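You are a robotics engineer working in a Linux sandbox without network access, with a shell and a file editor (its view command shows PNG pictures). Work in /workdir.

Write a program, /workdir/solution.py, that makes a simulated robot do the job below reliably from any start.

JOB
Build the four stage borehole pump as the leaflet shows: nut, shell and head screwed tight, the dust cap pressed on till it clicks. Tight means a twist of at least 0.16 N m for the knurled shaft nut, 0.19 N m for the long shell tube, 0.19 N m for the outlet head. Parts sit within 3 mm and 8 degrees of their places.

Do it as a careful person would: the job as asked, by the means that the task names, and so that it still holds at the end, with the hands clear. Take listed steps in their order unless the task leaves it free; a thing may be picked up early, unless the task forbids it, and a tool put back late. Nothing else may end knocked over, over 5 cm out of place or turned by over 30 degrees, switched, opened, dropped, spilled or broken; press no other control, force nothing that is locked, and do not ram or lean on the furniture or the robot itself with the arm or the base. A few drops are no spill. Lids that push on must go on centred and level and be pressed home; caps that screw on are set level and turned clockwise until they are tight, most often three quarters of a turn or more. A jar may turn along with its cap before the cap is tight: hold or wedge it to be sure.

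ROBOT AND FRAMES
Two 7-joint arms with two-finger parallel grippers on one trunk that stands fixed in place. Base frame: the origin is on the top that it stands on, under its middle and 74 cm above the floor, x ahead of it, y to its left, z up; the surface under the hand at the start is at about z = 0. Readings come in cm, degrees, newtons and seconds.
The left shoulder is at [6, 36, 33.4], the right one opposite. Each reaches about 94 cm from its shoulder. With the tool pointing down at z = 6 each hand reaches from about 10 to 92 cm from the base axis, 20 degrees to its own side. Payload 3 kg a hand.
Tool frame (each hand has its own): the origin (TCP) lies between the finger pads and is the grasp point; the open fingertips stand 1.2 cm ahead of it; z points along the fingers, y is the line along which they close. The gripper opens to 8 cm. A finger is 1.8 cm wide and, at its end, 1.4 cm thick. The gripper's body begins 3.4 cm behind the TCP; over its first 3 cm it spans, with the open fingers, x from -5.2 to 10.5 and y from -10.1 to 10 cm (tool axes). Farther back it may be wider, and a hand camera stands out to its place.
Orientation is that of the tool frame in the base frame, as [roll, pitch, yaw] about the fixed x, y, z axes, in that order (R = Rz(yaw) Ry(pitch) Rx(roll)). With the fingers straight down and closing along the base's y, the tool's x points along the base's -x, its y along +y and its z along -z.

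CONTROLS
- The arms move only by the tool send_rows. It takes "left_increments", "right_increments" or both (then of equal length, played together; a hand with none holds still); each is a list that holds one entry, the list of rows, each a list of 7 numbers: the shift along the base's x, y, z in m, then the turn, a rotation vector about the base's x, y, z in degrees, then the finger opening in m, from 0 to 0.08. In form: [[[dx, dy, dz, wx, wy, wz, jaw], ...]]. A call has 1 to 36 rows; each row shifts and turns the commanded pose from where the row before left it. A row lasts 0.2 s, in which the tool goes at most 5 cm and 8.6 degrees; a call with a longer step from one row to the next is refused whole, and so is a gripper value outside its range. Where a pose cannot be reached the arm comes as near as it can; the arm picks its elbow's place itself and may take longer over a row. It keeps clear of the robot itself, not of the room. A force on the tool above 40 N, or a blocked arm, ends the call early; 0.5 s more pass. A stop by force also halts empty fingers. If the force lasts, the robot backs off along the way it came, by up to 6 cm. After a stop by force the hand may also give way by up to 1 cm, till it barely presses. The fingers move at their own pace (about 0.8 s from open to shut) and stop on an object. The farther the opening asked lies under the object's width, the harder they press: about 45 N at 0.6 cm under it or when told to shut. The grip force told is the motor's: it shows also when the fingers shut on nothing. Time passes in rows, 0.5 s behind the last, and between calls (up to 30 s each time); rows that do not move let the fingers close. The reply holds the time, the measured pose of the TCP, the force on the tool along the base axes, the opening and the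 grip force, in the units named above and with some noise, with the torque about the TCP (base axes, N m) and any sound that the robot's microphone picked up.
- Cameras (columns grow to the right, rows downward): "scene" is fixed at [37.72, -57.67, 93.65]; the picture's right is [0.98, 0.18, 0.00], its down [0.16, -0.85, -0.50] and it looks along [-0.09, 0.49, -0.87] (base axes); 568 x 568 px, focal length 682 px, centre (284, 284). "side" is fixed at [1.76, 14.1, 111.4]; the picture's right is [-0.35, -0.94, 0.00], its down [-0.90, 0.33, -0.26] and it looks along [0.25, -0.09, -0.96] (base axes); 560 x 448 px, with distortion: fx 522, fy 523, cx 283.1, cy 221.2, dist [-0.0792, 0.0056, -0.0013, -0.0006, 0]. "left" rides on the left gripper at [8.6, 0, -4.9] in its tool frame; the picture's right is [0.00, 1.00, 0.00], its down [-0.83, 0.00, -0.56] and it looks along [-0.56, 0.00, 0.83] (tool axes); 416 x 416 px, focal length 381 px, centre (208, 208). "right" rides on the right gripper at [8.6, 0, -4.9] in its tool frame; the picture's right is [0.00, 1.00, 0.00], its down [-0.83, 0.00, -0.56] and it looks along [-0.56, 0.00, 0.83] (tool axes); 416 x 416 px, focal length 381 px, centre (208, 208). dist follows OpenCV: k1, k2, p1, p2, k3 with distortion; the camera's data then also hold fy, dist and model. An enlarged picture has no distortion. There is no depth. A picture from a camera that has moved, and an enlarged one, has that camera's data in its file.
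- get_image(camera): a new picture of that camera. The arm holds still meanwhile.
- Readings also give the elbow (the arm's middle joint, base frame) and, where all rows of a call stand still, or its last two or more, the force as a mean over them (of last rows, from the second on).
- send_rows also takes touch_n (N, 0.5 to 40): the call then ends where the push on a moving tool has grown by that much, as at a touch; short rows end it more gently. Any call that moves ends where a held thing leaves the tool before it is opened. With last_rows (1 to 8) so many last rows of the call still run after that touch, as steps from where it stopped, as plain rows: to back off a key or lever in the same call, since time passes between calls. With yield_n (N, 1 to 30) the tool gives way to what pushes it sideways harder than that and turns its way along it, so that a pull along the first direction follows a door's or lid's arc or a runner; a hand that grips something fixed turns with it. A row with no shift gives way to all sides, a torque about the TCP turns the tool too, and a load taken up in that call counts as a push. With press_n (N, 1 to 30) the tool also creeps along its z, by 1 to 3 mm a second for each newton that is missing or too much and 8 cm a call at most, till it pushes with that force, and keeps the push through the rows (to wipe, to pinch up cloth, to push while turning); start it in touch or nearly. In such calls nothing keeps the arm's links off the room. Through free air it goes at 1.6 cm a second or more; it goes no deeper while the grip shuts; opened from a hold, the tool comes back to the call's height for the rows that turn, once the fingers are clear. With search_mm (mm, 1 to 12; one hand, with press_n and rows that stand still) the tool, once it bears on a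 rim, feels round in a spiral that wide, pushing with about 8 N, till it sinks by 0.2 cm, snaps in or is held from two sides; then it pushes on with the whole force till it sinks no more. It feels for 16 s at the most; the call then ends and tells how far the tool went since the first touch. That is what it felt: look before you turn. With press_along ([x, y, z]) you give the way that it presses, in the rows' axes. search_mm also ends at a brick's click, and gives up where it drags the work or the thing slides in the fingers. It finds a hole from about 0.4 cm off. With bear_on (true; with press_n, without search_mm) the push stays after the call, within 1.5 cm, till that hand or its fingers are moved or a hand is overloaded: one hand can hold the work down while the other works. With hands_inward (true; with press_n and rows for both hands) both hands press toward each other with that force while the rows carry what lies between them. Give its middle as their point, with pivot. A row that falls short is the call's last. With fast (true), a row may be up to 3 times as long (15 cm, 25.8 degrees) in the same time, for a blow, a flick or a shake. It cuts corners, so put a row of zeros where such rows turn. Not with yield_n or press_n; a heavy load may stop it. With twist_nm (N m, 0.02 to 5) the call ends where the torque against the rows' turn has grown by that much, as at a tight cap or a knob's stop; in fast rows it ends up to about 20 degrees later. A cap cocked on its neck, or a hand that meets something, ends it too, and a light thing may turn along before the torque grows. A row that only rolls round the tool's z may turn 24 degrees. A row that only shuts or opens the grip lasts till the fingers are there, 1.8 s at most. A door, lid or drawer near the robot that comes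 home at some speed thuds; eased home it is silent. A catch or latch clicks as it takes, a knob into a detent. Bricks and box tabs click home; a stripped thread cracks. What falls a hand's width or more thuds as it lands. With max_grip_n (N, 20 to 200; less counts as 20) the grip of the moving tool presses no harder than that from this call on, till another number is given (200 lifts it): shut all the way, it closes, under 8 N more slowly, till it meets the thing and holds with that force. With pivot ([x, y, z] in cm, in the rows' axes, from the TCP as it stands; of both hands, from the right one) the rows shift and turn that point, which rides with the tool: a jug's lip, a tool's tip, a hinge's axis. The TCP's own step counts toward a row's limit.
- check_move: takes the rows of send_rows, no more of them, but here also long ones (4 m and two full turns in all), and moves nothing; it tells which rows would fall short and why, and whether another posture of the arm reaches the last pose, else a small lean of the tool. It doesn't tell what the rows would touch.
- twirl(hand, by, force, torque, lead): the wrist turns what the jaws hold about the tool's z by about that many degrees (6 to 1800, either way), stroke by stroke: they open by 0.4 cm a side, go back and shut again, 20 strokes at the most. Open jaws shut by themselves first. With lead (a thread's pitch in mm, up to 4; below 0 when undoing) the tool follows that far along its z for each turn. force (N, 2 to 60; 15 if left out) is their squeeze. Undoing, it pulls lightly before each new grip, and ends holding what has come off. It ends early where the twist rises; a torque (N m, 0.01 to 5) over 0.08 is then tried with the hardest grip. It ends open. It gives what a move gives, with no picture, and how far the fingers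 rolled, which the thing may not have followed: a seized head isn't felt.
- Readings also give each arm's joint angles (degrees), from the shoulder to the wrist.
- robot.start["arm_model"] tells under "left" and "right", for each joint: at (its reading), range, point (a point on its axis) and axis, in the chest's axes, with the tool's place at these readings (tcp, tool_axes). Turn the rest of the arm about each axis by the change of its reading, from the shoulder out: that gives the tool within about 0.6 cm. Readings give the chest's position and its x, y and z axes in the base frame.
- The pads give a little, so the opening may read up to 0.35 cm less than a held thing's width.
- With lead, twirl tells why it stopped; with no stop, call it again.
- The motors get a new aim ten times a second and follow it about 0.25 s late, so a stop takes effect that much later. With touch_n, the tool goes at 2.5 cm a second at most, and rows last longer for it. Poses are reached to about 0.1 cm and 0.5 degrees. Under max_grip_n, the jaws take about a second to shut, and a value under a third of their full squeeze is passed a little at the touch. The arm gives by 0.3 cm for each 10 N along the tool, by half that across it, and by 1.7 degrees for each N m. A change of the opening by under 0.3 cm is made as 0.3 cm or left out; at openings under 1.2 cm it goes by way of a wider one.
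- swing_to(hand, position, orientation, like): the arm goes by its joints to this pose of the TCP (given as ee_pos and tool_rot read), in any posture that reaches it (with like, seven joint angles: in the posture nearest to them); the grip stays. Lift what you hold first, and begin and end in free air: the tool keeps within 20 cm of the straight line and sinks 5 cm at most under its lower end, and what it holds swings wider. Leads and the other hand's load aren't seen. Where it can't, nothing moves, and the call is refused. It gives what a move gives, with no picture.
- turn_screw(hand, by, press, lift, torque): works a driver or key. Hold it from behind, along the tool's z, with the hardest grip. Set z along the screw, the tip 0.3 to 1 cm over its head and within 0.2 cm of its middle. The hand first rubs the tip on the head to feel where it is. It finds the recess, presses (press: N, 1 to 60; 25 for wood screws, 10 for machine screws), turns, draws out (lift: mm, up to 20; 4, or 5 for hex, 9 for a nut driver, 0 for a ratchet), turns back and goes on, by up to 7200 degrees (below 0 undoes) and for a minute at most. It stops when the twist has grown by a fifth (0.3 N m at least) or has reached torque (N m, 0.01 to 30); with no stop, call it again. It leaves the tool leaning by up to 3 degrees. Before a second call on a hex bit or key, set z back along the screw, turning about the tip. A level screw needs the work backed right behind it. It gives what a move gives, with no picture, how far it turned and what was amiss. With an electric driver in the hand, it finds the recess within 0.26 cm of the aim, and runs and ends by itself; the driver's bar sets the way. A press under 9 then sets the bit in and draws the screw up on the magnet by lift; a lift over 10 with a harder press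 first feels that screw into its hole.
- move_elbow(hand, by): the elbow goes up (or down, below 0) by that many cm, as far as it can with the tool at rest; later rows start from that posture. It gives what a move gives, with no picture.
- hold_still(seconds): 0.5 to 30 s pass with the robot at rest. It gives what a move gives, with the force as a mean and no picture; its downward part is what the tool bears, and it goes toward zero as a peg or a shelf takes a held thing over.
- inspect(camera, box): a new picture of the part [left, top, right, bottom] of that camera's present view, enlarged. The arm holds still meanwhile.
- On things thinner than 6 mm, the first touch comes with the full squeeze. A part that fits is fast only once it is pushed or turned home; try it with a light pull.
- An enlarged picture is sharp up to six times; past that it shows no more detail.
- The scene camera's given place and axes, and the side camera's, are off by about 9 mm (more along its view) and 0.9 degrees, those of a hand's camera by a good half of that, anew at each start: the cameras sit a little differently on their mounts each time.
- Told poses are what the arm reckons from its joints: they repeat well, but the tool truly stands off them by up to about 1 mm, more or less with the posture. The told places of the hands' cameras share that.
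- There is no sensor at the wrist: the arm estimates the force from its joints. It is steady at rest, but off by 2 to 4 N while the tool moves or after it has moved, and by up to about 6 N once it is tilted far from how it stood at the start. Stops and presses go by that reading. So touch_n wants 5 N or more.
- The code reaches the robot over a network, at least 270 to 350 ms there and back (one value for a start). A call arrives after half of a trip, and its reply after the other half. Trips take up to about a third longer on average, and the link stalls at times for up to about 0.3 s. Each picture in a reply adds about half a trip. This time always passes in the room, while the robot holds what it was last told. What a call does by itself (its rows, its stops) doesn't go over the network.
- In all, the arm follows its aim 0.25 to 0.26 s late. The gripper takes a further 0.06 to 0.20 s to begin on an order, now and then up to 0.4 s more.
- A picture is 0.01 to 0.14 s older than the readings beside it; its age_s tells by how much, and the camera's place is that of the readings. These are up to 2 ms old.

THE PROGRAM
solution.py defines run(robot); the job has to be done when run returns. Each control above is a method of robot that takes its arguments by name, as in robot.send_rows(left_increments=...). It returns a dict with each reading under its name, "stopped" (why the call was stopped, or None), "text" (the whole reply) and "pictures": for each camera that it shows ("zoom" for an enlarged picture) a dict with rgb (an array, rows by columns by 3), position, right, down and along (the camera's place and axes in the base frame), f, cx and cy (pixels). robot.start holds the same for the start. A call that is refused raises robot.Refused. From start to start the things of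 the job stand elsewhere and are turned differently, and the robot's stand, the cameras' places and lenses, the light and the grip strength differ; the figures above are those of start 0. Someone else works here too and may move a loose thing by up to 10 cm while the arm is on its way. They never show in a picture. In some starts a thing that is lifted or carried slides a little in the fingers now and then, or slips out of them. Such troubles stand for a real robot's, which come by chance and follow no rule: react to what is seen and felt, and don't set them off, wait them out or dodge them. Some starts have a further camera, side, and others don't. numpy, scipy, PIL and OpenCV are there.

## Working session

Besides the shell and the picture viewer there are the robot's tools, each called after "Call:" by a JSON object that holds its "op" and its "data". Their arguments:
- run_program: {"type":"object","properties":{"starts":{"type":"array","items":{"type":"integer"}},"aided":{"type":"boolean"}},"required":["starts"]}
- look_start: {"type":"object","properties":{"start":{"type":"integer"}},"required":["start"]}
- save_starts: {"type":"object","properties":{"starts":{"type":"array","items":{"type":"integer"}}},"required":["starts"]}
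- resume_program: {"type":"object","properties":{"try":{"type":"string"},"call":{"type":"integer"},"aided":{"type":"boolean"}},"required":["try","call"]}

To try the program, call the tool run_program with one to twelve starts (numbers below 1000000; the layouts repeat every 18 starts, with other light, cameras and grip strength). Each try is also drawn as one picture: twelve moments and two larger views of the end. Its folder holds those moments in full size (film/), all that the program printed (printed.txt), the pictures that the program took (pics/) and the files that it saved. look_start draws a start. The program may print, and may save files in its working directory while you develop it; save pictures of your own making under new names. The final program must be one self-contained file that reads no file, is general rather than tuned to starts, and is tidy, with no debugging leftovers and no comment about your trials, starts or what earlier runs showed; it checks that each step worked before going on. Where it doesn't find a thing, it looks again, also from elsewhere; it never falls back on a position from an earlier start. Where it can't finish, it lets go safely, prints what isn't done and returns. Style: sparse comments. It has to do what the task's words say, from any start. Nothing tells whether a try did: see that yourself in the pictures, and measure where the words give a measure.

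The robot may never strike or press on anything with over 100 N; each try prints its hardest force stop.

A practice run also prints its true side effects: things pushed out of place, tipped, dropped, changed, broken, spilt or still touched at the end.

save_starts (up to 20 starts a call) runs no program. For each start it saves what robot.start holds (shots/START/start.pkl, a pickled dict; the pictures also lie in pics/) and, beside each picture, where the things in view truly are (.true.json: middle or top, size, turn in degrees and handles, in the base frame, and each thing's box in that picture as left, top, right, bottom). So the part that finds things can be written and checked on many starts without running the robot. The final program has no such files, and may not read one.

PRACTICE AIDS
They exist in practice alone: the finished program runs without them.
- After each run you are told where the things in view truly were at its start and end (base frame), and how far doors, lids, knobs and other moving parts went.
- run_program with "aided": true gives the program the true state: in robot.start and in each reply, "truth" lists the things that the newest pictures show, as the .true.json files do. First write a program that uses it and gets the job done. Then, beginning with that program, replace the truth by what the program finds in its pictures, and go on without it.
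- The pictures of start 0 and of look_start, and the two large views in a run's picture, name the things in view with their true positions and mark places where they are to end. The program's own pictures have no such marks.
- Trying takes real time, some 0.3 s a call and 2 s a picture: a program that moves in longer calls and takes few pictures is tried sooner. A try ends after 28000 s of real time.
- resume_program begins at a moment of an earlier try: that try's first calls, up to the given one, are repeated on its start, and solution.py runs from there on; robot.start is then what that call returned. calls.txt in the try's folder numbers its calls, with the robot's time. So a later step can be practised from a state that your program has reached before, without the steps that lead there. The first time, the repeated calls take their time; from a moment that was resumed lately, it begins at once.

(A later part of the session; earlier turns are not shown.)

```bash
cd /workdir && cat src/i_hands.py
```

```text
# ---------------------------------------------------------------- picking and placing

# Leans of the hand with what each costs. At 45 degrees the shaft passes the palm, so a part can be lowered far down it.
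LEVEL = {0: 0.0}
STEEP = {0: 0.0, 20: 0.6, -20: 0.6, 10: 0.9, -10: 0.9, 32: 1.0, -27: 1.2, 45: 1.2, 50: 1.6, -31: 1.8, 55: 2.0}
DEEP = {45: 0.0, 50: 0.6, 55: 1.5}
BACKWARD = {-45: 0.0}
HOVER, LIFT, REGRASP = 8.0, 1.5, 3.5
Grasp = namedtuple('Grasp', 'cost hand yaw lean roll above')


def grasp_pose(thing, yaw, lean, roll=0):
    """The tool pose on a part; one that lies can also be taken with the hand rolled about it."""
    R = downward(yaw, lean)
    pad = R @ [-0.7 * np.clip(lean / 40, -1, 1), 0, 1.2] * [1, 1, 0]
    tip = 1.2 * abs(R[2, 2]) + 0.9 * abs(R[2, 0])
    if thing.upright():
        return thing.middle() * [1, 1, 0] - pad + (thing.p[2] + GRIPS[thing.kind][1] + tip - 0.3 * (lean < -40)) * UP, R
    waist, about = thing.p + WAISTS[thing.kind][1] * thing.R[:, 2], turn(roll * thing.R[:, 2])
    return waist + about @ (max(thing.floor + 0.2 + tip - waist[2], 0.1 + abs(roll) / 50) * (UP - pad / tip)), about @ R


def righting_grasps(thing):
    """Grasps of a part that is not upright, as (cost, yaw, lean, roll); those cost least that let it be set down the straightest."""
    tilt = thing.tilt()
    low, high = (-60, 90) if thing.kind == 'tube' else (-32, 58)
    sides = itertools.product(range(0, 360, 10), (-1, 1)) if tilt > 175 else [(thing.bearing(), -1), (thing.bearing() + 180, 1)]
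    rolls = (0, -12, 12, -22, 22) if thing.kind == 'tube' else (0,)
    for (yaw, sense), lean, roll in itertools.product(sides, (-31, -27, -12, 0, 20, 35, 45, 50, 56), rolls):
        after = lean + sense * tilt
        short = max(low - after, after - high, 0)
        if short < 125 and ball_gaps(placed(HAND_BALLS, *grasp_pose(thing, yaw, lean)), thing.balls()).min() > -0.2:
            yield short / 6 + abs(after) / 60 + abs(roll) / 10 + 0.4 * (not -30 < lean < 48), yaw, lean, roll


def opening_for(span):
    return min(span + 1.8, 8.0)


class Hands(Eyes):
    def __init__(self, robot):
        super().__init__(robot)
        self.span, self.failed = 0.0, []

    def has_failed(self, thing, hand, yaw, lean):
        """Whether a like approach to the part's place has come to nothing before."""
        return any((hand, lean) == (other, tilt) and abs(wrap(yaw - turned)) < 25 and np.linalg.norm(place - thing.middle()) < 1.5
                   for place, other, turned, tilt in self.failed)

    def approach(self, hand, q, thing, opening):
        """The posture at which a clear way to the grasp at q begins, or None."""
        arm = self.arms[hand]
        p, R, _ = arm.shape(q)
        rise = arm.follow(q, p + LIFT * UP, R)
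        for steep in (0, 0.7, 3) if rise is not None else ():
            way = arm.follow(rise[-1], p + LIFT * UP + (HOVER - LIFT) * unit(steep * UP - R[:, 2]), R)
            if way is not None and self.gaps(hand, way, thing, opening, True)[0].min() > 0.4:
                return way[-1]
        return None

    def best_grasp(self, thing, leans, limit=np.inf):
        """The handiest grasp under a limit of cost, or None."""
        best, opening = None, opening_for(thing.span())
        ways = [(extra, yaw, lean, 0) for lean, extra in leans.items() for yaw in range(0, 360, 10)]
        for extra, yaw, lean, roll in sorted(ways if thing.upright() else righting_grasps(thing)):
            p, R = grasp_pose(thing, yaw, lean, roll)
            if extra > limit or self.room.hand_gap(placed(hand_balls(opening), p, R), thing) < 0.25:
                continue
            for hand in HANDS:
                if self.has_failed(thing, hand, yaw, lean):
                    continue
                postures, costs = self.postures(hand, p, R, 0.25, skip=thing, opening=opening, alone=True)
                for q, cost in zip(postures[:6:2], costs[:6:2] + extra + 0.3 * (hand != self.hand)):
                    above = self.approach(hand, q, thing, opening) if cost < limit else None
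                    if above is not None:
                        best, limit = Grasp(cost, hand, yaw, lean, roll, above), cost
        return best

    def choose(self, things, leans):
        """The handiest of the things with its grasp, or None."""
        best = None
        for thing in things:
            grasp = self.best_grasp(thing, leans, best[1].cost if best else np.inf)
            best = (thing, grasp) if grasp else best
            if thing.either_way and not thing.upright():
                thing.swap_ends()
                grasp = self.best_grasp(thing, leans, best[1].cost if best else np.inf)
                best = (thing, grasp) if grasp else best
                if not grasp:
                    thing.swap_ends()
        return best

    def reachable(self, hand, *places):
        shifts = np.diff([self.aim[hand][0], *places], axis=0) / 100
        rows = [[*shift.tolist(), 0, 0, 0, min(self.jaw[hand], 8) / 100] for shift in shifts]
        return 'fall short' not in self.robot.check_move(**{hand + '_increments': [rows]})['text']

    def holds(self):
        return abs(self.width(self.hand) + 0.2 - self.span) < 0.5 and self.last[self.hand + '_finger_force'] > 8

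    def take(self, thing, grasp):
        """One try at a grasp; tells whether the thing is in hand."""
        _, hand, yaw, lean, roll, above = grasp
        print('==', thing.kind, thing.p.round(1), round(thing.tilt()), np.round(grasp[0], 2), hand, round(yaw), lean, roll, above.round())  # dev
        self.failed.append((thing.middle(), hand, yaw, lean))
        self.span = thing.span()
        try:
            self.use(hand)
            self.grip(hand, opening_for(self.span))
            self.travel(hand, above)
        except Trouble:
            print('amiss: no way')  # dev
            return False
        picture = self.snap(hand, thing.middle(), np.hypot(thing.shape.radius, thing.shape.height / 2) + 1.5)
        seen, support = locate(thing, picture, range(0, 60, 12) if thing.kind == 'impeller' and thing.upright() else [0])
        print('located', thing.kind, seen.middle().round(2), (seen.middle() - thing.middle()).round(2), round(support, 2))  # dev
        if support < (0.27 if thing.studied or thing.kind == 'tube' else 0.5):
            print(f'The {thing.kind} is not where it was seen.')
            self.look_again(thing)
            return False
        thing.p, thing.R = seen.p, seen.R
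        if 4 <= thing.tilt() <= 175:
            yaw += wrap(thing.bearing() - yaw, 180)
        p, R = grasp_pose(thing, yaw, lean, roll)
        hover, goal = self.aim[hand][0], p + picture.drift
        if not self.reachable(hand, goal + LIFT * UP, goal):
            print('amiss: barred')  # dev
            return False
        if self.line(hand, goal + LIFT * UP, R, 1.0, touch_n=9) or self.line(hand, goal, R, 0.5, touch_n=9):
            print(f'Something is in the way to the {thing.kind}.')
            self.line(hand, hover)
            return False
        self.trim(hand, goal, R)
        self.grip(hand, 0, max_grip_n=200)
        if self.holds():
            self.failed.pop()
            self.rows(hand, [np.r_[LIFT / 3 * UP, 0, 0, 0]] * 3)
        if self.holds():
            self.line(hand, hover, step=1.5)
        if not self.holds():
            print(f'The {thing.kind} did not stay in the fingers.')
            self.grip(hand, opening_for(self.span))
            self.line(hand, hover)
            self.look_again(thing)
            return False
        self.room.things.remove(thing)
        thing.p, thing.R = (thing.p - p) @ R, R.T @ thing.R
        self.held, self.load[hand] = thing, thing.balls()
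        return True

    def way_to_drag(self, thing):
        """A hand, its posture above a part, its pose on it and a shift towards the open bench, or None."""
        start = thing.middle() * [1, 1, 0] + max(thing.posts()[0][3] - 1.2, thing.floor + 0.5) * UP

        def merit(shift):
            balls = np.array([[*(start + t * shift)[:2], 3, thing.shape.radius] for t in np.linspace(0, 1, 7)])
            gaps = np.minimum.reduce([self.room.fixed_gaps(balls), self.room.stand_gaps(balls), self.room.loose_gaps(balls, thing) + 2])
            return min(gaps[-1], 7) + 4 * min(gaps.min() - min(gaps[0], 0), 0) - np.linalg.norm(start + shift - [34, 0, 0]) / 10

        shifts = [shift for length in (8, 4) for shift in sorted((length * heading(a) for a in range(0, 360, 20)), key=merit)[:-6:-1]]
        spots = [0 * UP] + [0.7 * thing.shape.radius * heading(a) for a in range(0, 360, 60)]
        for spot, roll, lean, yaw in itertools.product(spots, (0, 20, -20), (0, 20, -12, -20, 35, -28, 45), range(0, 360, 15)):
            R = downward(yaw, lean) @ turn([roll, 0, 0])
            p = start + spot - R @ [-0.7 * np.clip(lean / 40, -1, 1), 0, 1.2]
            if self.room.hand_gap(placed(hand_balls(0), p, R), thing) < 0.2:
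                continue
            for hand in (hand for hand in HANDS if not self.has_failed(thing, hand, yaw, lean)):
                for q in self.postures(hand, p, R, 0.2, skip=thing, opening=0, alone=True)[0][:1]:
                    above = self.approach(hand, q, thing, 0)
                    for shift in shifts if above is not None else ():
                        way = self.arms[hand].follow(q, p + shift, R)
                        if way is not None and self.gaps(hand, way, thing, 0, True)[0].min() > 0.1:
                            self.failed.append((thing.middle(), hand, yaw, lean))
                            return hand, above, p, R, shift
        return None

    def drag(self, thing):
        """Draws a part out of its place with the closed fingertips on its top."""
        way = self.way_to_drag(thing)
        if way is None:
            if not self.failed:
                raise Trouble(f'no way to take the {thing.kind}')
            self.failed = []
            return self.look_again(thing)
        hand, above, p, R, shift = way
        print('== drag', thing.kind, shift.round(1), hand, rotvec(R).round())  # dev
        self.use(hand)
        self.grip(hand, 0)
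        self.travel(hand, above)
        if not self.line(hand, p + 2 * UP, R, 1.0, touch_n=9):
            self.line(hand, p * [1, 1, 0] + (thing.floor + 1.7) * UP, R, 0.2, touch_n=6)
            before = self.aim[hand][0]
            self.rows(hand, [np.zeros(6)] * 3 + [np.r_[shift / 30, 0, 0, 0]] * 30, press_n=7, press_along=[0, 0, -1], touch_n=16)
            thing.p = thing.p + (self.aim[hand][0] - before) * [1, 1, 0]
        self.line(hand, self.aim[hand][0] + 5 * UP, step=1.0)
        self.look_again(thing)

    def blockers(self, wanted):
        """The fewest neighbours that have to go for one of the parts to be taken; none if that would not help."""
        things = self.room.things

        def apart(thing):
            return min(np.linalg.norm(thing.middle() - other.middle()) for other in wanted)

        def helps(gone):
            self.room.things = [thing for thing in things if thing not in gone]
            choice = self.choose(wanted, STEEP)
            self.room.things = things
            return choice is not None

        near = sorted((thing for thing in things if thing not in wanted and apart(thing) < 24), key=apart)
        gone = [thing for thing in near if self.choose([thing], STEEP)]
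        if not helps(gone):
            return []
        for thing in gone[::-1]:
            if helps([other for other in gone if other is not thing]):
                gone.remove(thing)
        return gone

    def make_room(self, wanted):
        """Puts a neighbour aside that is in the way of the hand, or else draws the part out of its place."""
        choice = self.choose(self.blockers(wanted), STEEP)
        print('== aside')  # dev
        if choice is None:
            self.drag(wanted[0])
        elif self.take(*choice):
            self.set_down(avoid=[thing.p for thing in wanted])

    def fetch(self, kind, leans):
        """Takes an upright part at one of the leans; one that lies, or stands badly, is first stood elsewhere."""
        for _ in range(24):
            wanted = [thing for thing in self.room.things if thing.kind == kind]
            if not wanted:
                self.search(kind)
                continue
            choice = self.choose(wanted, {lean: cost + REGRASP for lean, cost in STEEP.items()} | leans)
            if not choice:
                self.make_room(wanted)
                continue
            thing, grasp = choice
            final = thing.upright() and grasp.lean in leans
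            if self.take(thing, grasp):
                if final:
                    return
                self.set_down(leans=leans)
        raise Trouble(f'could not take a {kind}')

    def in_hand(self, picture):
        """Refines how the held part sits between the fingers; tells whether that is known and near to what it was."""
        thing, (p, R) = self.held, picture.tool
        neck = np.clip(([0, 0, 0.5] - thing.p) @ thing.R[:, 2], 0, thing.shape.height)

        def seat(x):
            Q = turn([x[3], x[4], 0]) @ thing.R @ turn([0, 0, x[5]])
            return thing.p + neck * (thing.R - Q)[:, 2] + x[:3], Q

        def loosely(tilts):
            fits = [fit([edges], [0, 0, 0, 0, tilt, 0], [0.5, 0.05, 0.5, 1, 8, 8], reaches) for tilt in tilts]
            return max(fits, key=lambda result: result[1])

        edges = sight(picture, thing.shape, lambda x: (p + R @ seat(x)[0], R @ seat(x)[1]))
        reaches = (0.3, 0.2, 0.15, 0.1, 0.06, 0.04, 0.025, 0.02)
        x, support = fit([edges], np.zeros(6), [0.2, 0.05, 0.1, 0.4, 0.6, 8], reaches[2:])
        slid, better = loosely(np.linspace(-18, 18, 5 + 2 * int(neck / 4)))
        if thing.kind == 'tube' and max(support, better) < 0.35:
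            slid, better = loosely(np.arange(-90, 91, 5))
        print('   tight', x.round(2), round(support, 2), 'loose', slid.round(2), round(better, 2))  # dev
        if better > support + 0.06:
            x, support = slid, better
        print('in hand', thing.kind, x.round(2), round(support, 2))  # dev
        if support > 0.35:
            thing.p, thing.R = seat(x)
            self.load[self.hand] = thing.balls()
        return support > 0.35 and np.linalg.norm(x[:3]) < 0.7 and abs(x[4]) < 7

    def pose_for(self, foot, yaw):
        """The tool pose near a yaw that has the held part upright with its foot at a place."""
        thing = self.held
        R = tipped(downward(yaw), thing.R[:, 2], UP)
        if thing.kind == 'impeller':
            x, y, _ = R @ thing.R[:, 0]
            R = turn([0, 0, wrap(self.base_yaw + self.phase - np.degrees(np.arctan2(y, x)), 60)]) @ R
        return foot - R @ thing.p, R

    def way_to(self, path, depth, at_pump, surcharge=lambda yaw: 0):
        """The handiest way down by depth and on through the poses path(yaw), as (cost, yaw, posture at its top), or None."""
        hand, best, limit = self.hand, None, np.inf
        arm = self.arms[hand]
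        for yaw in range(0, 360, 20):
            poses = path(yaw)
            postures, costs = self.postures(hand, poses[0][0] + depth * UP, poses[0][1], 0.2)
            for q, cost in zip(postures[:6:2], costs[:6:2] + np.abs(postures[:6:2] - self.joints(hand)).max(1) / 150):
                way = arm.trace(q, poses) if cost < limit else None
                if way is not None and self.sweep_gap(way, at_pump) > (0.5 if at_pump else 0.2):
                    cost += strain(arm, way[-1]) / 2 + surcharge(yaw)
                    if cost < limit:
                        best, limit = (cost, yaw, q), cost
        return best

    def sweep_gap(self, way, at_pump):
        """Clearance of the arm without its load; at the pump the hand may come near to that."""
        pump, load = self.room.pump, self.load[self.hand]
        self.room.pump, self.load[self.hand] = [(*pump[0][:2], 0, 0)] if at_pump else pump, None
        gap = self.gaps(self.hand, way)[0].min()
        self.room.pump, self.load[self.hand] = pump, load
        return gap

    def carry(self, q):
        """Takes the held part to a posture; tells whether it is still in hand."""
        try:
            self.travel(self.hand, q)
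        except Trouble:
            if self.holds():
                raise
        return self.holds()

    def let_go(self, opening):
        self.grip(self.hand, opening)
        self.held = self.load[self.hand] = None

    def give_up(self):
        """Opens and lifts a hand that has lost its part; returns where that happened."""
        print(f'The {self.held.kind} slipped out on the way.')
        self.let_go(opening_for(self.span))
        self.line(self.hand, self.aim[self.hand][0] + 5 * UP, touch_n=9)
        return self.pose(self.hand)[0]

    def free_spots(self, radius, avoid):
        """Free places of the bench, the handiest first."""
        spots = np.array([[x, y, 0.0] for x in range(22, 50, 4) for y in range(-44, 45, 4)])
        balls = np.column_stack([spots + 3 * UP, np.full(len(spots), radius)])
        free = np.minimum.reduce([self.room.loose_gaps(balls), self.room.fixed_gaps(balls) - 4, self.room.stand_gaps(balls) - 8])
        for place in avoid:
            free = np.minimum(free, np.linalg.norm(spots - place, axis=1) - 20)
        handy = np.minimum(free, 8) - np.linalg.norm(spots - [38, 0.6 * self.arms[self.hand].shoulder[1], 0], axis=1) / 6
        return spots[[i for i in np.argsort(-handy) if free[i] > 2][:40]]

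    def landing(self):
        """The hand's turn that brings the held part nearest to upright on the bench, the height of the part's middle, and the miss."""
        thing, balls = self.held, hand_balls(self.span)
        spare = np.where(np.arange(len(balls)) < len(HAND_BALLS), 0.45, 0.0)

        def option(R):
            sag = thing.shape.sag(R @ thing.R)
            drop = max(((thing.middle() - balls[:, :3]) @ R[2] + balls[:, 3] + spare).max() - sag, 0)
            return R, sag + drop, np.degrees(np.arccos(np.clip(R[2] @ thing.R[:, 2], -1, 1))) + 25 * drop

        turns = [downward(0, lean) for lean in range(-60, 96)]
        turns += [tipped(R, thing.R[:, 2], UP) for R in turns if R[2] @ thing.R[:, 2] > 0.99]
        return min(map(option, turns), key=lambda option: option[2])

    def left_at(self, p, R, reversed_=False):
        """The held part as it rests when let go at a tool pose; of one that is being reversed, the far end is the top."""
        held = self.held
        thing = Thing(held.kind, p + R @ held.p, R @ held.R)
        thing.either_way = held.either_way and not reversed_
        if reversed_:
            thing.swap_ends()
        return thing

    def retaking_cost(self, thing, leans):
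        load, self.load[self.hand] = self.load[self.hand], None
        choice = self.choose([thing], leans)
        self.load[self.hand] = load
        return choice[1].cost if choice else 12

    def place_for(self, path, radius, surcharge, avoid=()):
        """The handiest free spot for the poses path(spot, yaw), with that yaw and the posture above."""
        ways = []
        for rank, spot in enumerate(map(tuple, self.free_spots(radius, avoid))):
            way = self.way_to(functools.partial(path, spot), 5, False, functools.partial(surcharge, spot))
            ways += [(way[0] + rank / 10, spot, *way[1:])] if way else []
            if ways and min(way[0] for way in ways) < 3.5 + rank / 5:
                break
        if not ways:
            raise Trouble(f'no place for the {self.held.kind}')
        print('place for', self.held.kind, [np.round(v, 1).tolist() for v in min(ways, key=lambda way: way[0])], 'of', rank + 1)  # dev
        return min(ways, key=lambda way: way[0])[1:]

    def hover(self, plan, avoid=()):
        """Carries the held part over a free spot, and on to another if it has slid so that its way down is no longer clear.
        plan() gives the path, radius and surcharge for place_for. Returns the poses of the way down, none if the part is lost."""
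        hand = self.hand
        self.in_hand(self.snap(hand))
        for _ in range(4):
            spot, yaw, above = self.place_for(*plan(), avoid)
            if not self.carry(above):
                return []
            self.in_hand(self.snap(hand))
            poses = plan()[0](spot, yaw)
            way = self.arms[hand].trace(self.joints(hand), poses)
            print('way down', None if way is None else round(self.sweep_gap(way, False), 2))  # dev
            if way is not None and self.sweep_gap(way, False) > -0.4:
                return poses
            self.dead_ends[hand].append(above)
        raise Trouble(f'no clear way down for the {self.held.kind}')

    def leave(self, thing, p, R, sink):
        """Lets go at a tool pose, or where the bench is felt on the way to sink below it; thing is the part as it then rests."""
        self.line(self.hand, p - sink * UP, R, 0.2, touch_n=6)
        self.let_go(opening_for(self.span))
        self.line(self.hand, p + 5 * UP, step=1.0)
        self.room.things.append(thing)

    def set_down(self, leans=STEEP, avoid=()):
        """Puts the held part where it can be taken again at one of the leans, as near to upright as the hand allows."""
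        hand, thing = self.hand, self.held

        def plan():
            R, height, miss = self.landing()

            def path(spot, yaw):
                turned = turn([0, 0, yaw]) @ R
                return [(spot + height * UP - turned @ thing.middle(), turned)]

            again = functools.cache(lambda spot: self.retaking_cost(self.left_at(*path(spot, 0)[0]), leans) if miss < 3 else 0)
            return path, max(thing.shape.radius, thing.shape.height / 2 * (miss > 10)), lambda spot, _: again(spot)

        for p, R in self.hover(plan, avoid):
            self.line(hand, p + 1.2 * UP, R, 1.0, touch_n=9)
        if not self.holds():
            return self.search(thing.kind, self.give_up())
        left, stands = self.left_at(p, R), self.landing()[2] < 3
        print('set down', thing.kind, stands)  # dev
        self.leave(left, p, R, 0.6 * stands)
        if not stands:
            self.look_again(left)

    def tip_over(self):
        """Lays the hanging part down with its foot kept just over the bench, as a weak grip does not bear it level."""
        hand, thing, gap = self.hand, self.held, 0.4 * UP

        def path(spot, yaw):
            hanging = tipped(downward(0), thing.R[:, 2], UP)
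            turns = [turn([0, 0, yaw]) @ turn([0, tilt, 0]) @ hanging for tilt in range(30, 91, 15)]
            return [(spot + thing.shape.sag(R @ thing.R) * UP + gap - R @ thing.middle(), R) for R in turns]

        def again(spot, yaw):
            p, R = path(spot, yaw)[-1]
            return self.retaking_cost(self.left_at(p - gap, R, True), STEEP)

        for p, R in self.hover(lambda: (path, thing.shape.height / 2, functools.cache(again))):
            if self.line(hand, p, R, 1.0, touch_n=15):
                if self.holds():
                    raise Trouble(f'the {thing.kind} does not tip over')
                break
        if not self.holds():
            return self.search(thing.kind, self.give_up())
        self.leave(self.left_at(p - gap, R, True), p - gap, R, 0.6)
```

```bash
cd /workdir && cat src/f_bot.py
```

```text
# ---------------------------------------------------------------- motion

SWING_APART = 9.5


def strain(arm, q):
    """How awkward postures are."""
    tight = np.maximum(20 - np.minimum(q - arm.low, arm.high - q), 0)
    stretch = np.maximum(STRAIGHT_ELBOW + 30 - q[..., 3], 0)
    return ((tight ** 2).sum(-1) + stretch ** 2) / 200 + (np.abs(q[..., 2]) + np.abs(q[..., 4])) / 60 + (q[..., 4] / 60) ** 2


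class Body:
    """The robot, its last readings and what it knows of the room."""

    def __init__(self, robot):
        self.robot = robot
        self.last = robot.start
        self.arms = {hand: Arm(robot.start, hand) for hand in HANDS}
        self.room = Room(self.arms)
        self.aim = {hand: self.pose(hand) for hand in HANDS}
        self.jaw = {hand: self.width(hand) for hand in HANDS}
        self.load = dict.fromkeys(HANDS)
        self.stations, self.clicked = {}, False
        self.dead_ends = {hand: [] for hand in HANDS}
        for hand in HANDS:
            self.room.admit(self.balls(hand, self.joints(hand)))
        self.parked = {'left': np.array([0, -32, 0, 115, 0, 90, -20.0]), 'right': np.array([-40, -30, 0, 136, 0, 74, 0.0])}

    def pose(self, hand):
        return (np.array(self.last[hand + '_ee_pos']),
                Rotation.from_euler('xyz', self.last[hand + '_tool_rot'], degrees=True).as_matrix())

    def joints(self, hand):
        return np.array(self.last[hand + '_joint angles'])

    def width(self, hand):
        return self.last[hand + '_grip_width']

    def twist(self, hand):
        return self.last[hand + '_wrist_torque'][2]

    def balls(self, hand, q):
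        p, R, links = self.arms[hand].shape(q)
        return np.vstack([links, placed(hand_balls(self.width(hand), self.load[hand]), p, R)])

    def call(self, name, **arguments):
        try:
            self.last = getattr(self.robot, name)(**arguments)
        except self.robot.Refused as refusal:
            self.last = self.robot.hold_still(seconds=0.5)
            self.aim = {hand: self.pose(hand) for hand in HANDS}
            raise Trouble(f'{name} was refused: {refusal}') from None
        for line in self.last['text'].splitlines():
            if line.startswith('heard') or 'leant on' in line:
                self.clicked = (self.clicked or 'snap' in line or 'click' in line) and 'pop' not in line
                print(line.capitalize() + '.')
        return self.last

    def rows(self, hand, rows, **options):
        """Plays rows of shift (cm) and turn; returns why they were stopped, or None."""
        for first in range(0, len(rows), 36):
            part = np.array(rows[first:first + 36], float)
            sent = [[*(row[:3] / 100).tolist(), *row[3:].tolist(), min(self.jaw[hand], 8) / 100] for row in part]
            reply = self.call('send_rows', **{hand + '_increments': [sent]}, **options)
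            p, R = self.aim[hand]
            for row in part:
                p, R = p + row[:3], turn(row[3:]) @ R
            short = 'press_n' not in options and np.linalg.norm(p - self.pose(hand)[0]) > 1
            self.aim[hand] = self.pose(hand) if reply['stopped'] or short or 'press_n' in options else (p, R)
            if reply['stopped'] or short:
                return reply['stopped'] or f'the {hand} hand fell short'
        return None

    def steps(self, hand, p, R=None, step=3.0):
        p0, R0 = self.aim[hand]
        shift, swing = p - p0, np.zeros(3) if R is None else rotvec(R @ R0.T)
        count = int(max(np.linalg.norm(shift) / step, np.linalg.norm(swing) / 8)) + 1
        return [np.r_[shift, swing] / count] * count

    def line(self, hand, p, R=None, step=3.0, **options):
        return self.rows(hand, self.steps(hand, p, R, step), **options)

    def trim(self, hand, p, R):
        """Works off what the arm lacks of a pose."""
        for _ in range(3):
            at, turned = self.pose(hand)
            if np.linalg.norm(p - at) < 0.045 and np.linalg.norm(rotvec(R @ turned.T)) < 0.35:
                return
            self.line(hand, self.aim[hand][0] + 0.8 * (p - at), turn(0.8 * rotvec(R @ turned.T)) @ self.aim[hand][1])

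    def grip(self, hand, opening, **options):
        self.jaw[hand] = opening
        self.rows(hand, [np.zeros(6)], **options)
        return self.width(hand)

    def gaps(self, hand, q, skip=None, opening=None, alone=False):
        """Clearance of postures, overall and to the other arm; alone takes that one as parked."""
        other = HANDS[hand == 'left']
        balls = self.balls(other, self.parked[other] if alone else self.joints(other))
        tool = hand_balls(self.width(hand) if opening is None else opening, self.load[hand])
        return self.room.gap(hand, np.atleast_2d(q), tool, balls, skip)

    def postures(self, hand, p, R, need=0.5, **options):
        """Clear postures for a pose, the best first, with their costs."""
        arm = self.arms[hand]
        q = arm.postures(p, R, 2.0)
        for end in self.dead_ends[hand]:
            q = q[np.abs(q - end).max(1) > 25]
        q = q[np.argsort(strain(arm, q))]
        for batch in filter(len, (q[:24], q[24::3])):
            gap, apart = self.gaps(hand, batch, **options)
            cost = strain(arm, batch) + 0.3 * np.maximum(3 - gap, 0) + 2 * np.maximum(1 - gap, 0) + 0.1 * np.maximum(SWING_APART - apart, 0)
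            order = [i for i in np.argsort(cost) if gap[i] > need]
            if order:
                return batch[order], cost[order]
        return q[:0], np.zeros(0)

    def clear(self, hand, q, margin, apart=0.0):
        """Whether a run of postures keeps a margin, of which less is asked near ends that are tight themselves."""
        gap, between = self.gaps(hand, q)
        travel = np.abs(q - q[0]).max(1)
        ends = np.minimum(gap[0] + travel / 30, gap[-1] + (travel[-1] - travel) / 30) - 0.3
        return bool((gap >= np.minimum(margin, ends)).all() and between.min() > apart)

    def clear_swing(self, hand, a, b, margin, shunned):
        if any(np.abs(end - q).max() < 4 for q in shunned for end in (a, b)):
            return False
        q = np.linspace(a, b, int(np.abs(b - a).max() / 2.5) + 3)
        p, R, _ = self.arms[hand].shape(q)
        if (np.linalg.norm(p - np.linspace(p[0], p[-1], len(p)), axis=1).max() > 16 or p[:, 2].min() < min(p[[0, -1], 2]) - 3
                or R[:, 2, 2].max() > R[[0, -1], 2, 2].max() + 0.25):
            return False
        return self.clear(hand, q, margin, SWING_APART) and self.clear(hand, self.arms[hand].levelled(q), margin, SWING_APART - 2)

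    def waypoints(self, hand):
        if hand not in self.stations:
            arm, found = self.arms[hand], []
            for reach, bearing, z, yaw in itertools.product((36, 52), range(-110, 111, 22), (15, 26, 40), (-70, 0, 70)):
                q = arm.postures(arm.shoulder * [1, 1, 0] + reach * heading(bearing) + z * UP, downward(bearing + yaw))
                if len(q):
                    elbow = arm.frames(q)[0][:, 3, 1]
                    found.append(q[np.argmin(strain(arm, q) + 0.3 * np.maximum(elbow - self.room.wall_y + 12, 0))])
            self.stations[hand] = np.array(found)
        return self.stations[hand]

    def escapes(self, hand, q, margin, tries):
        """A tree of clear straight ways from q, as postures and the index of each one's parent."""
        arm, chance = self.arms[hand], np.random.default_rng(tries)
        p, R, _ = arm.shape(q)
        out, home = unit((p - arm.shoulder) * [1, 1, 0]), unit(([36, arm.shoulder[1] / 4, 0] - p) * [1, 1, 0])
        shifts = [8 * UP, 16 * UP, 26 * UP, 10 * out + 5 * UP, 14 * out + 18 * UP, -10 * R[:, 2] + 2 * UP, -12 * out + 8 * UP]
        shifts += [length * home + rise * UP for length, rise in ((7, 3), (14, 2), (14, 8), (22, 5), (22, 16), (30, 12))]
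        if self.load[hand] is not None:
            shifts += [8 * heading(bearing) for bearing in range(0, 360, 60)]
        nodes, parents, scores = [q], [None], [0.0]
        for i in range(len(shifts) + tries):
            if i < len(shifts):
                parent, shift, swing = 0, shifts[i], np.zeros(3)
            else:
                parent = int(np.argmax(scores + chance.normal(0, 4, len(scores))))
                shift, swing = chance.normal(0, 7, 3) + 3 * UP, chance.normal(0, 1, 3) * [8, 8, 20]
            p, R, _ = arm.shape(nodes[parent])
            way = arm.follow(nodes[parent], p + shift, turn(swing) @ R)
            if way is not None and self.clear(hand, way, margin):
                gap, apart = self.gaps(hand, way[-1])
                if gap[0] > margin:
                    nodes.append(way[-1])
                    parents.append(parent)
                    scores.append(min(gap[0], 6) + min(apart[0], 14) - strain(arm, way[-1]))
        return nodes, parents

    def route(self, hand, goal, margin, tries, shunned):
        """Legs (straight or not, posture) to the goal, by a lazy search over waypoints; None if there is no way."""
        arm, start = self.arms[hand], self.joints(hand)
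        way = arm.follow(start, *arm.shape(goal)[:2]) if np.abs(goal - start).max() < 45 else None
        if way is not None and np.abs(way[-1] - goal).max() < 12 and self.clear(hand, way, margin):
            return [(True, goal)]
        if self.clear_swing(hand, start, goal, margin, shunned):
            return [(False, goal)]
        (exits, after), (entries, before) = (self.escapes(hand, q, margin, tries) for q in (start, goal))
        stations, end = self.waypoints(hand), len(exits)
        nodes = np.vstack([*exits, *entries, stations[self.gaps(hand, stations)[0] > margin]])
        straight = {(a, b) for b, a in enumerate(after) if b} | {(end + a, end + b) for a, b in enumerate(before) if a}
        cost = np.linalg.norm((nodes[:, None] - nodes) * [1, 1, 0.8, 1, 0.5, 0.5, 0.3], axis=-1) + 20
        if self.load[hand] is not None:
            cost += 4 * np.maximum(arm.shape(nodes)[0][:, 2] - 18, 0)
        usable = np.flatnonzero(self.gaps(hand, nodes)[1] > SWING_APART)
        queue, reached = [(0.0, 0.0, [0])], set()
        for _ in range(3000):
            while queue and queue[0][2][-1] in reached:
                heapq.heappop(queue)
            if not queue:
                break
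            _, spent, path = heapq.heappop(queue)
            node = path[-1]
            if node and tuple(path[-2:]) not in straight and not self.clear_swing(hand, *nodes[path[-2:]], margin, shunned):
                continue
            if node == end:
                return [(leg in straight, nodes[leg[1]]) for leg in zip(path, path[1:])]
            reached.add(node)
            for other in {b for a, b in straight if a == node} | set(usable if node in usable else ()):
                total = spent + cost[node, other]
                heapq.heappush(queue, (total + 1.3 * cost[other, end] * (other != end), total, path + [int(other)]))
        return None

    def swing(self, hand, q):
        p, R, _ = self.arms[hand].shape(q)
        angles = Rotation.from_matrix(R).as_euler('xyz', degrees=True)
        stopped = self.call('swing_to', hand=hand, position=p.tolist(), orientation=angles.tolist(), like=q.tolist())['stopped']
        self.aim[hand] = self.pose(hand) if stopped else (p, R)
        return stopped

    def travel(self, hand, goal):
        """Follows a route, and plans anew where the elbow has drifted, a leg falls short or a swing is refused."""
        shunned = []
        for _ in range(10):
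            for margin, tries in ((2.0, 0), (2.0, 40), (0.7, 0), (0.7, 120)):
                route = self.route(hand, goal, margin, tries, shunned)
                if route:
                    break
            else:
                break
            for straight, q in route:
                if not straight and not self.clear_swing(hand, self.joints(hand), q, 0.7 * margin, shunned):
                    print('replanned')  # dev
                    break
                try:
                    stopped = self.line(hand, *self.arms[hand].shape(q)[:2]) if straight else self.swing(hand, q)
                except Trouble:
                    shunned += [q] + [self.joints(hand)] * (len(shunned) > 0)
                    break
                if self.last['stopped']:
                    raise Trouble(stopped)
                if stopped:
                    break
            else:
                self.dead_ends[hand] = []
                return
        self.dead_ends[hand].append(goal)
        raise Trouble(f'no clear way for the {hand} arm')

    def park(self, hand):
        if np.abs(self.joints(hand) - self.parked[hand]).max() > 12:
            self.travel(hand, self.parked[hand])
```

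```bash
cd /workdir && ls runs | tail -5; grep -rh "passed its limit" runs/*/*/calls.txt runs/*/*/printed.txt 2>/dev/null | cut -c1-260 | sort | uniq -c | sort -rn | head -8; ls /tmp/*.py | head -30
```

```text
071_start281
071_start285
071_start289
072_start281
073_start289
/tmp/a.py
/tmp/cal.py
/tmp/cal2.py
/tmp/cal3.py
/tmp/carry.py
/tmp/cl.py
/tmp/col.py
/tmp/cov.py
/tmp/cs.py
/tmp/det.py
/tmp/e.py
/tmp/ends.py
/tmp/hough.py
/tmp/lib.py
/tmp/off.py
/tmp/park.py
/tmp/park2.py
/tmp/r243.py
/tmp/r248.py
/tmp/r248b.py
/tmp/seq.py
/tmp/sim.py
/tmp/sol.py
/tmp/st.py
/tmp/surv.py
/tmp/surv2.py
/tmp/t.py
/tmp/t1.py
/tmp/t2.py
/tmp/t3.py
```

```bash
cd /workdir && cat src/j_job.py
```

```text
# ---------------------------------------------------------------- the job

STACK = ([('sleeve', 3.0)] + [(kind, SEAT + rise + STAGE * stage) for stage in range(4)
                              for kind, rise in (('bowl', 0), ('impeller', 0.5), ('diffuser', 1.4))] + [('bearing', SEAT + 4 * STAGE)])
# The height of the foot where the thread begins and where it ends, the pitch in mm, and the twist in N m to turn it with.
THREADS = {'nut': (17.8, 17.05, 1.25, 0.22), 'tube': (6.4, 5.9, 1.5, 0.3), 'head': (19.0, 18.5, 1.5, 0.3)}
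CAP_SEAT, CAP_PUSHES = 22.2, (16, 23, 30)
ORDER = STACK + [(kind, thread[1]) for kind, thread in THREADS.items()] + [('valve', 19.3), ('cap', CAP_SEAT)]


class Fitter(Hands):
    def __init__(self, robot):
        super().__init__(robot)
        self.axis = self.yaw = None
        self.reversals = 0

    def note(self, fitted):
        self.fitted = fitted
        self.pump = pump_shape(fitted, self.phase)
        x, y, _ = self.base[self.hand]
        self.room.pump = self.room.pump[:2] + [(x, y, SHAPES[kind].radius + 0.1, z + SHAPES[kind].height) for kind, z in fitted[-3:]]

    def pump_sight(self, picture, *covers):
        return sight(picture, self.pump, lambda x: (self.base[self.hand] + x[:3], turn([0, 0, self.base_yaw])), *covers)

    def on_axis(self, height):
        return self.pose_for(self.axis + height * UP, self.yaw)

    def height(self):
        """How high the held part's foot is."""
        p, R = self.pose(self.hand)
        return (p + R @ self.held.p - self.axis)[2]

    def align(self):
        """Looks at the held part and the pump, and holds the one just over the other; tells whether it was seen well."""
        hand, thing = self.hand, self.held
        picture = self.snap(hand)
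        if not self.in_hand(picture):
            return False
        p, R = picture.tool
        edges = self.pump_sight(picture, (thing.shape, p + R @ thing.p, R @ thing.R))
        shift, support = fit([edges], np.zeros(3), [0.06, 0.06, 0.02], (0.12, 0.08, 0.05, 0.03))
        print('pump', shift.round(2), round(support, 2))  # dev
        self.axis = self.base[hand] + shift * (support > 0.25) + picture.drift
        p, R = self.on_axis(self.pump.height + 0.5)
        if self.line(hand, p, R):
            return False
        self.trim(hand, p, R)
        return True

    def sink(self, height, step=0.2):
        """Lowers the held part's foot to a height; tells whether something stopped it."""
        hand = self.hand
        return self.line(hand, self.aim[hand][0] - (self.height() - height) * UP, step=step, touch_n=7)

    def rise(self, height):
        hand = self.hand
        return self.line(hand, self.aim[hand][0] + (height - self.height()) * UP, step=1.0, touch_n=15)

    def feel_down(self, goal, engaged):
        """Lowers the held part towards goal, working it past edges that it catches on above engaged."""
        hand, thing = self.hand, self.held
        twists, before = [5, -5, 11, -11, 18, -18, 26], np.inf
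        for _ in range(11):
            self.sink(goal, 0.25)
            height = self.height()
            print('sunk', thing.kind, 'goal', round(goal, 2), 'at', round(height, 2), bool(self.last['stopped']))  # dev
            if height < engaged or not self.holds():
                break
            self.rise(height + 0.3)
            if thing.kind == 'impeller' and abs(height - HEX_TOP) < 0.4 and twists:
                p, R = self.on_axis(height + 0.3)
                about, foot = turn([0, 0, twists.pop(0)]), self.axis + (height + 0.3) * UP
                self.line(hand, foot + about @ (p - foot), about @ R)
            elif height > before - 0.2:
                self.rows(hand, [np.zeros(6)] * 2, press_n=8, search_mm=3, press_along=[0, 0, -1])
                print('searched to', round(self.height(), 2))  # dev
                if self.height() < goal - 0.2:
                    self.rise(goal)
                if not engaged < self.height() < height - 0.2:
                    break
            before = height
        return self.holds() and self.height() < engaged

    def way_down(self, top, low):
        return self.way_to(lambda yaw: [self.pose_for(self.base[self.hand] + low * UP, yaw)], top - low, True)

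    def at_pump(self):
        return np.hypot(*(self.pose(self.hand)[0] - self.base[self.hand])[:2]) < 7

    def threaded(self):
        """Whether the held part is on the pump's axis and under its top."""
        p, R = self.pose(self.hand)
        x, y, z = p + R @ self.held.p - self.base[self.hand]
        return np.hypot(x, y) < 0.9 and z < self.pump.height

    def insert(self, kind, leans, depths):
        """Fetches a part and lowers it into the pump; depths() gives the height to go for and that which has to be passed.
        Tells whether the part is still in hand there."""
        for _ in range(7):
            self.fetch(kind, leans)
            top = self.pump.height + 2
            way = self.way_down(top, depths()[0])
            if way and self.carry(way[2]):
                self.axis, self.yaw = self.base[self.hand], way[1]
                for _ in range(2):
                    if not self.align():
                        break
                    if self.feel_down(*depths()):
                        return True
                    if not self.holds():
                        break
                    self.rise(top)
            if self.holds():
                self.set_down()
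            elif self.at_pump():
                print(f'The {kind} slipped out at the pump.')
                self.withdraw()
                return False
            else:
                self.search(kind, self.give_up())
        raise Trouble(f'the {kind} does not go in')

    def withdraw(self):
        hand, height = self.hand, self.height()
        top = max(self.pump.height, height + self.held.shape.height)
        self.let_go(opening_for(self.span) - 0.6)
        self.line(hand, self.aim[hand][0] + (top + 2 - height) * UP)

    def measure(self, kind, low, high):
        """Looks from two sides for a part on the pump with its foot between two heights.
        Returns where the foot is from the base, the part's tilt and how well the pictures bear that out."""
        hand, shape = self.hand, SHAPES[kind]
        base, upright = self.base[hand], turn([0, 0, self.base_yaw + self.phase])
        self.room.pump.append((*base[:2], shape.radius + 0.1, high + shape.height))
        pictures = self.two_views(hand, base + (low + high + shape.height) / 2 * UP, max(17, self.pump.height - low + 13),
                                  (48, 56), max(5.5, (high - low + shape.height) / 2 + 2))

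        def fitted(height):
            def pose(x):
                R = turn([x[6], x[7], 0]) @ upright @ turn([0, 0, x[8]])
                return base + height * UP + x[:3] + x[3:6] + (UP - R[:, 2]) * shape.height / 2, R

            own = [sight(picture, shape, pose, (self.pump, base, np.eye(3))) for picture in pictures]
            rest = [self.pump_sight(picture, (shape, *pose(np.zeros(9)))) for picture in pictures]
            x, _ = fit(own + rest, np.zeros(9), [0.06, 0.06, 0.03, 0.4, 0.4, 0.4, 6, 6, 8], (0.2, 0.12, 0.07, 0.04, 0.03))
            return height * UP + x[3:6], np.hypot(x[6], x[7]), np.concatenate([edges.support for edges in own] + [[0]]).mean()

        foot, tilt, support = max(map(fitted, np.arange(low, high + 0.1, 0.5)), key=lambda result: result[2])
        print('measured', kind, (foot - low * UP).round(2), round(tilt, 1), round(support, 2))  # dev
        return foot, tilt, support

    def confirm(self, kind, seat):
        """Checks in pictures that a part sits in its place, and then counts it as fitted."""
        for _ in range(2):
            foot, tilt, support = self.measure(kind, seat, seat)
            if support > 0.42 and np.linalg.norm(foot - seat * UP) < 0.25 and tilt < 6:
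                self.note(self.fitted + [(kind, seat)])
                return True
        print(f'The {kind} does not sit right.')
        return False

    def lowest(self, height):
        """How near to a height the held part's foot can be brought: the shaft's tip must not meet the hand."""
        for z in np.arange(SHAFT_TOP, height, -0.1):
            p, R = self.pose_for((z - 0.1) * UP, 0)
            if post_gaps(placed(HAND_BALLS, p, R), [(0, 0, 0.5, SHAFT_TOP)]).min() < 0.05:
                return z
        return height

    def reach_for(self, kind, height):
        """Lowers the open fingers round a part on the pump."""
        hand, self.span = self.hand, GRIPS[kind][0]
        self.grip(hand, opening_for(self.span))
        for lean in (0, 45, 52):
            self.held = thing = Thing(kind, np.zeros(3))
            p, R = grasp_pose(thing, 0, lean)
            thing.p, thing.R = -p @ R, R.T
            low, top = self.lowest(height), max(self.pump.height, height + thing.shape.height) + 2
            way = self.way_down(top, low) if low < height + 0.9 else None
            if way:
                self.travel(hand, way[2])
                self.axis, self.yaw = self.base[hand], way[1]
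                self.line(hand, *self.on_axis(top))
                self.sink(low, 0.4)
                return
        self.held = None
        raise Trouble(f'no way to take the {kind} off the pump')

    def lift_off(self):
        """Puts the part that the fingers are round back on the bench."""
        hand, kind = self.hand, self.held.kind
        self.grip(hand, 0, max_grip_n=200)
        if self.holds() and self.rise(self.pump.height + 2) and self.holds():
            raise Trouble(f'the {kind} sticks on the pump')
        if self.holds():
            self.note(self.fitted)
            self.load[hand] = self.held.balls()
            self.set_down()
        else:
            self.withdraw()

    def reclaim(self, kind, seat, may_stay=False):
        """Gets a part that has gone amiss at the pump back among those on the bench, unless it is in its place and may stay."""
        for _ in range(3):
            foot, tilt, support = self.measure(kind, seat, self.pump.height + 0.5)
            if support < 0.38:
                break
            stays = may_stay and tilt < 6 and foot[2] < (THREADS[kind][0] - 0.15 if kind in THREADS else seat + 0.2)
            if stays and kind not in THREADS and self.confirm(kind, seat):
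                return
            self.reach_for(kind, foot[2])
            if stays and kind in THREADS and self.tighten(kind):
                return
            self.lift_off()
            if not self.missing()[kind]:
                return
        self.search(kind, self.base[self.hand])
        self.note(self.fitted)

    def put_on(self, kind, leans, seat, depths):
        for _ in range(4):
            if self.insert(kind, leans, depths):
                self.withdraw()
            if not self.confirm(kind, seat):
                self.reclaim(kind, seat, True)
            if (kind, seat) in self.fitted:
                return
        raise Trouble(f'the {kind} does not sit in its place')

    def thread_on(self, kind, seat):
        def depths():
            low = self.lowest(seat + (0.9 if kind == 'impeller' else 0.35))
            return low, max(low + 0.3, HEX_TOP - 0.7) if kind == 'impeller' else low + 0.3

        leans = STEEP if kind == 'impeller' or seat > 13 else DEEP if seat < 11.5 else dict.fromkeys(STEEP, 3.0) | DEEP
        self.put_on(kind, leans, seat, depths)

    def centre_hand(self):
        """Opens the fingers a little and puts the tool's own axis on the pump's."""
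        hand, thing = self.hand, self.held
        p, R = self.pose(hand)
        self.aim[hand] = p, R
        self.grip(hand, self.span + 1.2)
        thing.p, thing.R = thing.p * [0, 0, 1], np.diag([-1.0, 1.0, -1.0])
        p, R = np.r_[self.axis[:2], p[2]], downward(yaw_of(R))
        self.line(hand, p, R)
        self.trim(hand, p, R)

    def withstands(self):
        """Whether the part bears a firm twist, which is read against the same turn with open fingers."""
        hand = self.hand

        def nudge():
            self.rows(hand, [np.r_[0, 0, 0, 0, 0, -1.0]] * 2)
            return self.twist(hand)

        free, peak = [nudge(), nudge()], -np.inf
        self.grip(hand, 0, max_grip_n=200)
        for _ in range(6):
            peak = max(peak, nudge())
            if peak > np.mean(free) + 0.45:
                break
        self.grip(hand, self.span + 1.2)
        free += [self.twist(hand), nudge()]
        print('withstands', peak, free)  # dev
        return peak > np.mean(free) + 0.26

    def tighten(self, kind):
        """Screws the held part down; tells whether it got tight."""
        _, seat, lead, torque = THREADS[kind]
        for _ in range(8):
            self.centre_hand()
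            left = np.clip((self.height() - seat) / lead * 3600 + 360, 360, 1080)
            reply = self.call('twirl', hand=self.hand, by=float(left), force=20, torque=torque, lead=lead)
            self.aim[self.hand] = self.pose(self.hand)
            print('twirled', kind, round(self.height(), 2))  # dev
            if (reply['stopped'] or 'twist' in reply['text'] or self.height() < seat - 0.2) and self.withstands():
                self.withdraw()
                if not self.confirm(kind, seat):
                    raise Trouble(f'the {kind} is tight, but not in its place')
                return True
            if self.height() < seat - 0.35:
                break
        return False

    def set_on_thread(self, kind):
        start, seat = THREADS[kind][:2]
        for _ in range(4):
            if self.insert(kind, LEVEL, lambda: (start - 0.9, start + 0.25)):
                return
            self.reclaim(kind, seat)
        raise Trouble(f'the {kind} keeps slipping')

    def screw_on(self, kind):
        self.set_on_thread(kind)
        if not self.tighten(kind):
            raise Trouble(f'the {kind} does not get tight')

    def unscrew_tube(self):
        hand, (_, seat, lead, _) = self.hand, THREADS['tube']
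        self.reach_for('tube', seat)
        for _ in range(4):
            self.centre_hand()
            self.call('twirl', hand=hand, by=-1260, force=25, torque=1.5, lead=-lead)
            self.aim[hand] = self.pose(hand)
            self.grip(hand, 0, max_grip_n=200)
            if not self.rise(self.height() + 1) and self.holds():
                break
        else:
            raise Trouble('the tube does not come off')
        self.note(self.fitted[:-1])
        self.lift_off()

    def fit_head(self):
        """Only one end of the tube takes the head, and both look alike: where the head sinks in flush, the tube is reversed."""
        start, flush = THREADS['head'][:2]
        self.set_on_thread('head')
        if self.height() > (start + flush) / 2:
            if self.tighten('head'):
                return
            self.sink(flush)
        print('The tube has to be reversed.')
        self.lift_off()
        if self.missing()['head']:
            self.reclaim('head', flush)
        self.reversals += 1
        if self.reversals > 4:
            raise Trouble('the head finds no thread in the tube')
        self.unscrew_tube()
        if self.missing()['tube']:
            self.reclaim('tube', THREADS['tube'][1])
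        self.fetch('tube', BACKWARD)
        self.tip_over()

    def push(self):
        for force in CAP_PUSHES:
            if not self.clicked:
                self.rows(self.hand, [np.zeros(6)] * 8, press_n=force)

    def push_from_above(self):
        """Presses the cap's top with the closed fingertips, as a stiff cap slides in a weak grip."""
        hand = self.hand
        p, R = self.axis + (CAP_SEAT + SHAPES['cap'].height + 1.2) * UP, downward(yaw_of(self.pose(hand)[1]))
        self.grip(hand, 0)
        self.line(hand, p + 1.2 * UP, R)
        self.trim(hand, p + 1.2 * UP, R)
        if self.line(hand, p - 0.7 * UP, step=0.15, touch_n=7):
            self.push()
            if not self.clicked:
                self.line(hand, self.aim[hand][0] - 1.3 * UP, step=0.1)
        self.line(hand, p + 3 * UP)
        self.grip(hand, opening_for(self.span))

    def press_cap(self):
        for _ in range(4):
            self.clicked = False
            if self.insert('cap', LEVEL, lambda: (CAP_SEAT - 0.3, CAP_SEAT + 0.45)):
                self.push()
                self.withdraw()
                if not self.clicked:
                    self.push_from_above()
            if self.clicked and self.confirm('cap', CAP_SEAT):
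                return
            self.reclaim('cap', CAP_SEAT)
        raise Trouble('the cap does not click on')

    def fit_next(self):
        kind, seat = ORDER[len(self.fitted)]
        if self.missing()[kind]:
            self.reclaim(kind, seat, kind != 'cap' or self.clicked)
        elif self.missing():
            self.search(next(iter(self.missing())))
        elif kind == 'head':
            self.fit_head()
        elif kind in THREADS:
            self.screw_on(kind)
        elif kind == 'valve':
            self.put_on(kind, LEVEL, seat, lambda: (seat + 0.5, seat + 1))
        elif kind == 'cap':
            self.press_cap()
        else:
            self.thread_on(kind, seat)

    def lower_in_place(self):
        hand, (p, _) = self.hand, self.aim[self.hand]
        self.line(hand, p * [1, 1, 0], step=0.4, touch_n=6)
        self.let_go(opening_for(self.span))
        self.line(hand, p, step=1.0, touch_n=9)

    def free_hand(self):
        """Leaves what is held on the pump or the bench."""
        if self.held and self.threaded():
            self.withdraw()
        elif self.held and self.holds():
            try:
                self.set_down()
            except Trouble:
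                if self.held:
                    self.lower_in_place()
        self.held = self.load[self.hand] = None

    def build(self):
        self.look_round()
        self.note([])
        setbacks = Counter()
        while len(self.fitted) < len(ORDER):
            try:
                self.fit_next()
            except Trouble as trouble:
                setbacks[len(self.fitted)] += 1
                if max(setbacks.values()) > 3:
                    raise
                print(f'Trying again: {trouble}.')
                self.free_hand()

    def retire(self):
        self.free_hand()
        for hand in (self.hand, HANDS[self.hand == 'left']):
            self.park(hand)


def run(robot):
    fitter = Fitter(robot)
    for step in (fitter.build, fitter.retire):
        try:
            step()
        except Exception as trouble:
            print(f'Stopped: {trouble}.')
            import traceback; traceback.print_exc(limit=-4, file=__import__('sys').stdout)  # dev
    left = [kind for kind, _ in ORDER[len(fitter.fitted):]]
    print('Not fitted: ' + ', '.join(left) + '.' if left else 'The pump is built.')
```

```bash
cd /workdir && ls runs/073_start289 runs/071_start281; tail -5 runs/071_start281/printed.txt | cut -c1-400; grep -rhi "limit\|leant\|stopped" runs/07*/printed.txt runs/07*/calls.txt 2>/dev/null | cut -c1-260 | sed 's/[0-9.]\+/N/g' | sort | uniq -c | sort -rn | head -12; cat keep/full2.py | head -40
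```

```text
runs/071_start281:
calls.txt
film
film.png
my
pics
printed.txt
solution.py

runs/073_start289:
calls.txt
film
film.png
pics
printed.txt
solution.py
The tube has to be reversed.
Trying again: no clear way for the left arm.
      >> heard: snap
The pump is built.
## end 972 real=2226 cpu=175
      1 t: N | left_ee_pos: [N, -N, N] | left_tool_rot: [N, N, N] | left_contact_force: [N, -N, -N] | left_wrist_torque: [-N, -N, N] | left_grip_width: N | left_finger_force: N | left_joint angles: [N, N, N, N,
      1 The left forearm leant on something, up to N nN
import sys; sys.path.insert(0,'/workdir')
import dev; dev.load(globals()); exec(open('/workdir/xp3.py').read())
_ti=Trouble.__init__
def ti(self,*a): print('!! Trouble',*a); _ti(self,*a)
Trouble.__init__=ti
hook(Eyes,'search',lambda b,*a:save(b,'search'))
def run(robot): guarded(robot,_run,calls=LIMIT)
LIMIT=3000
```

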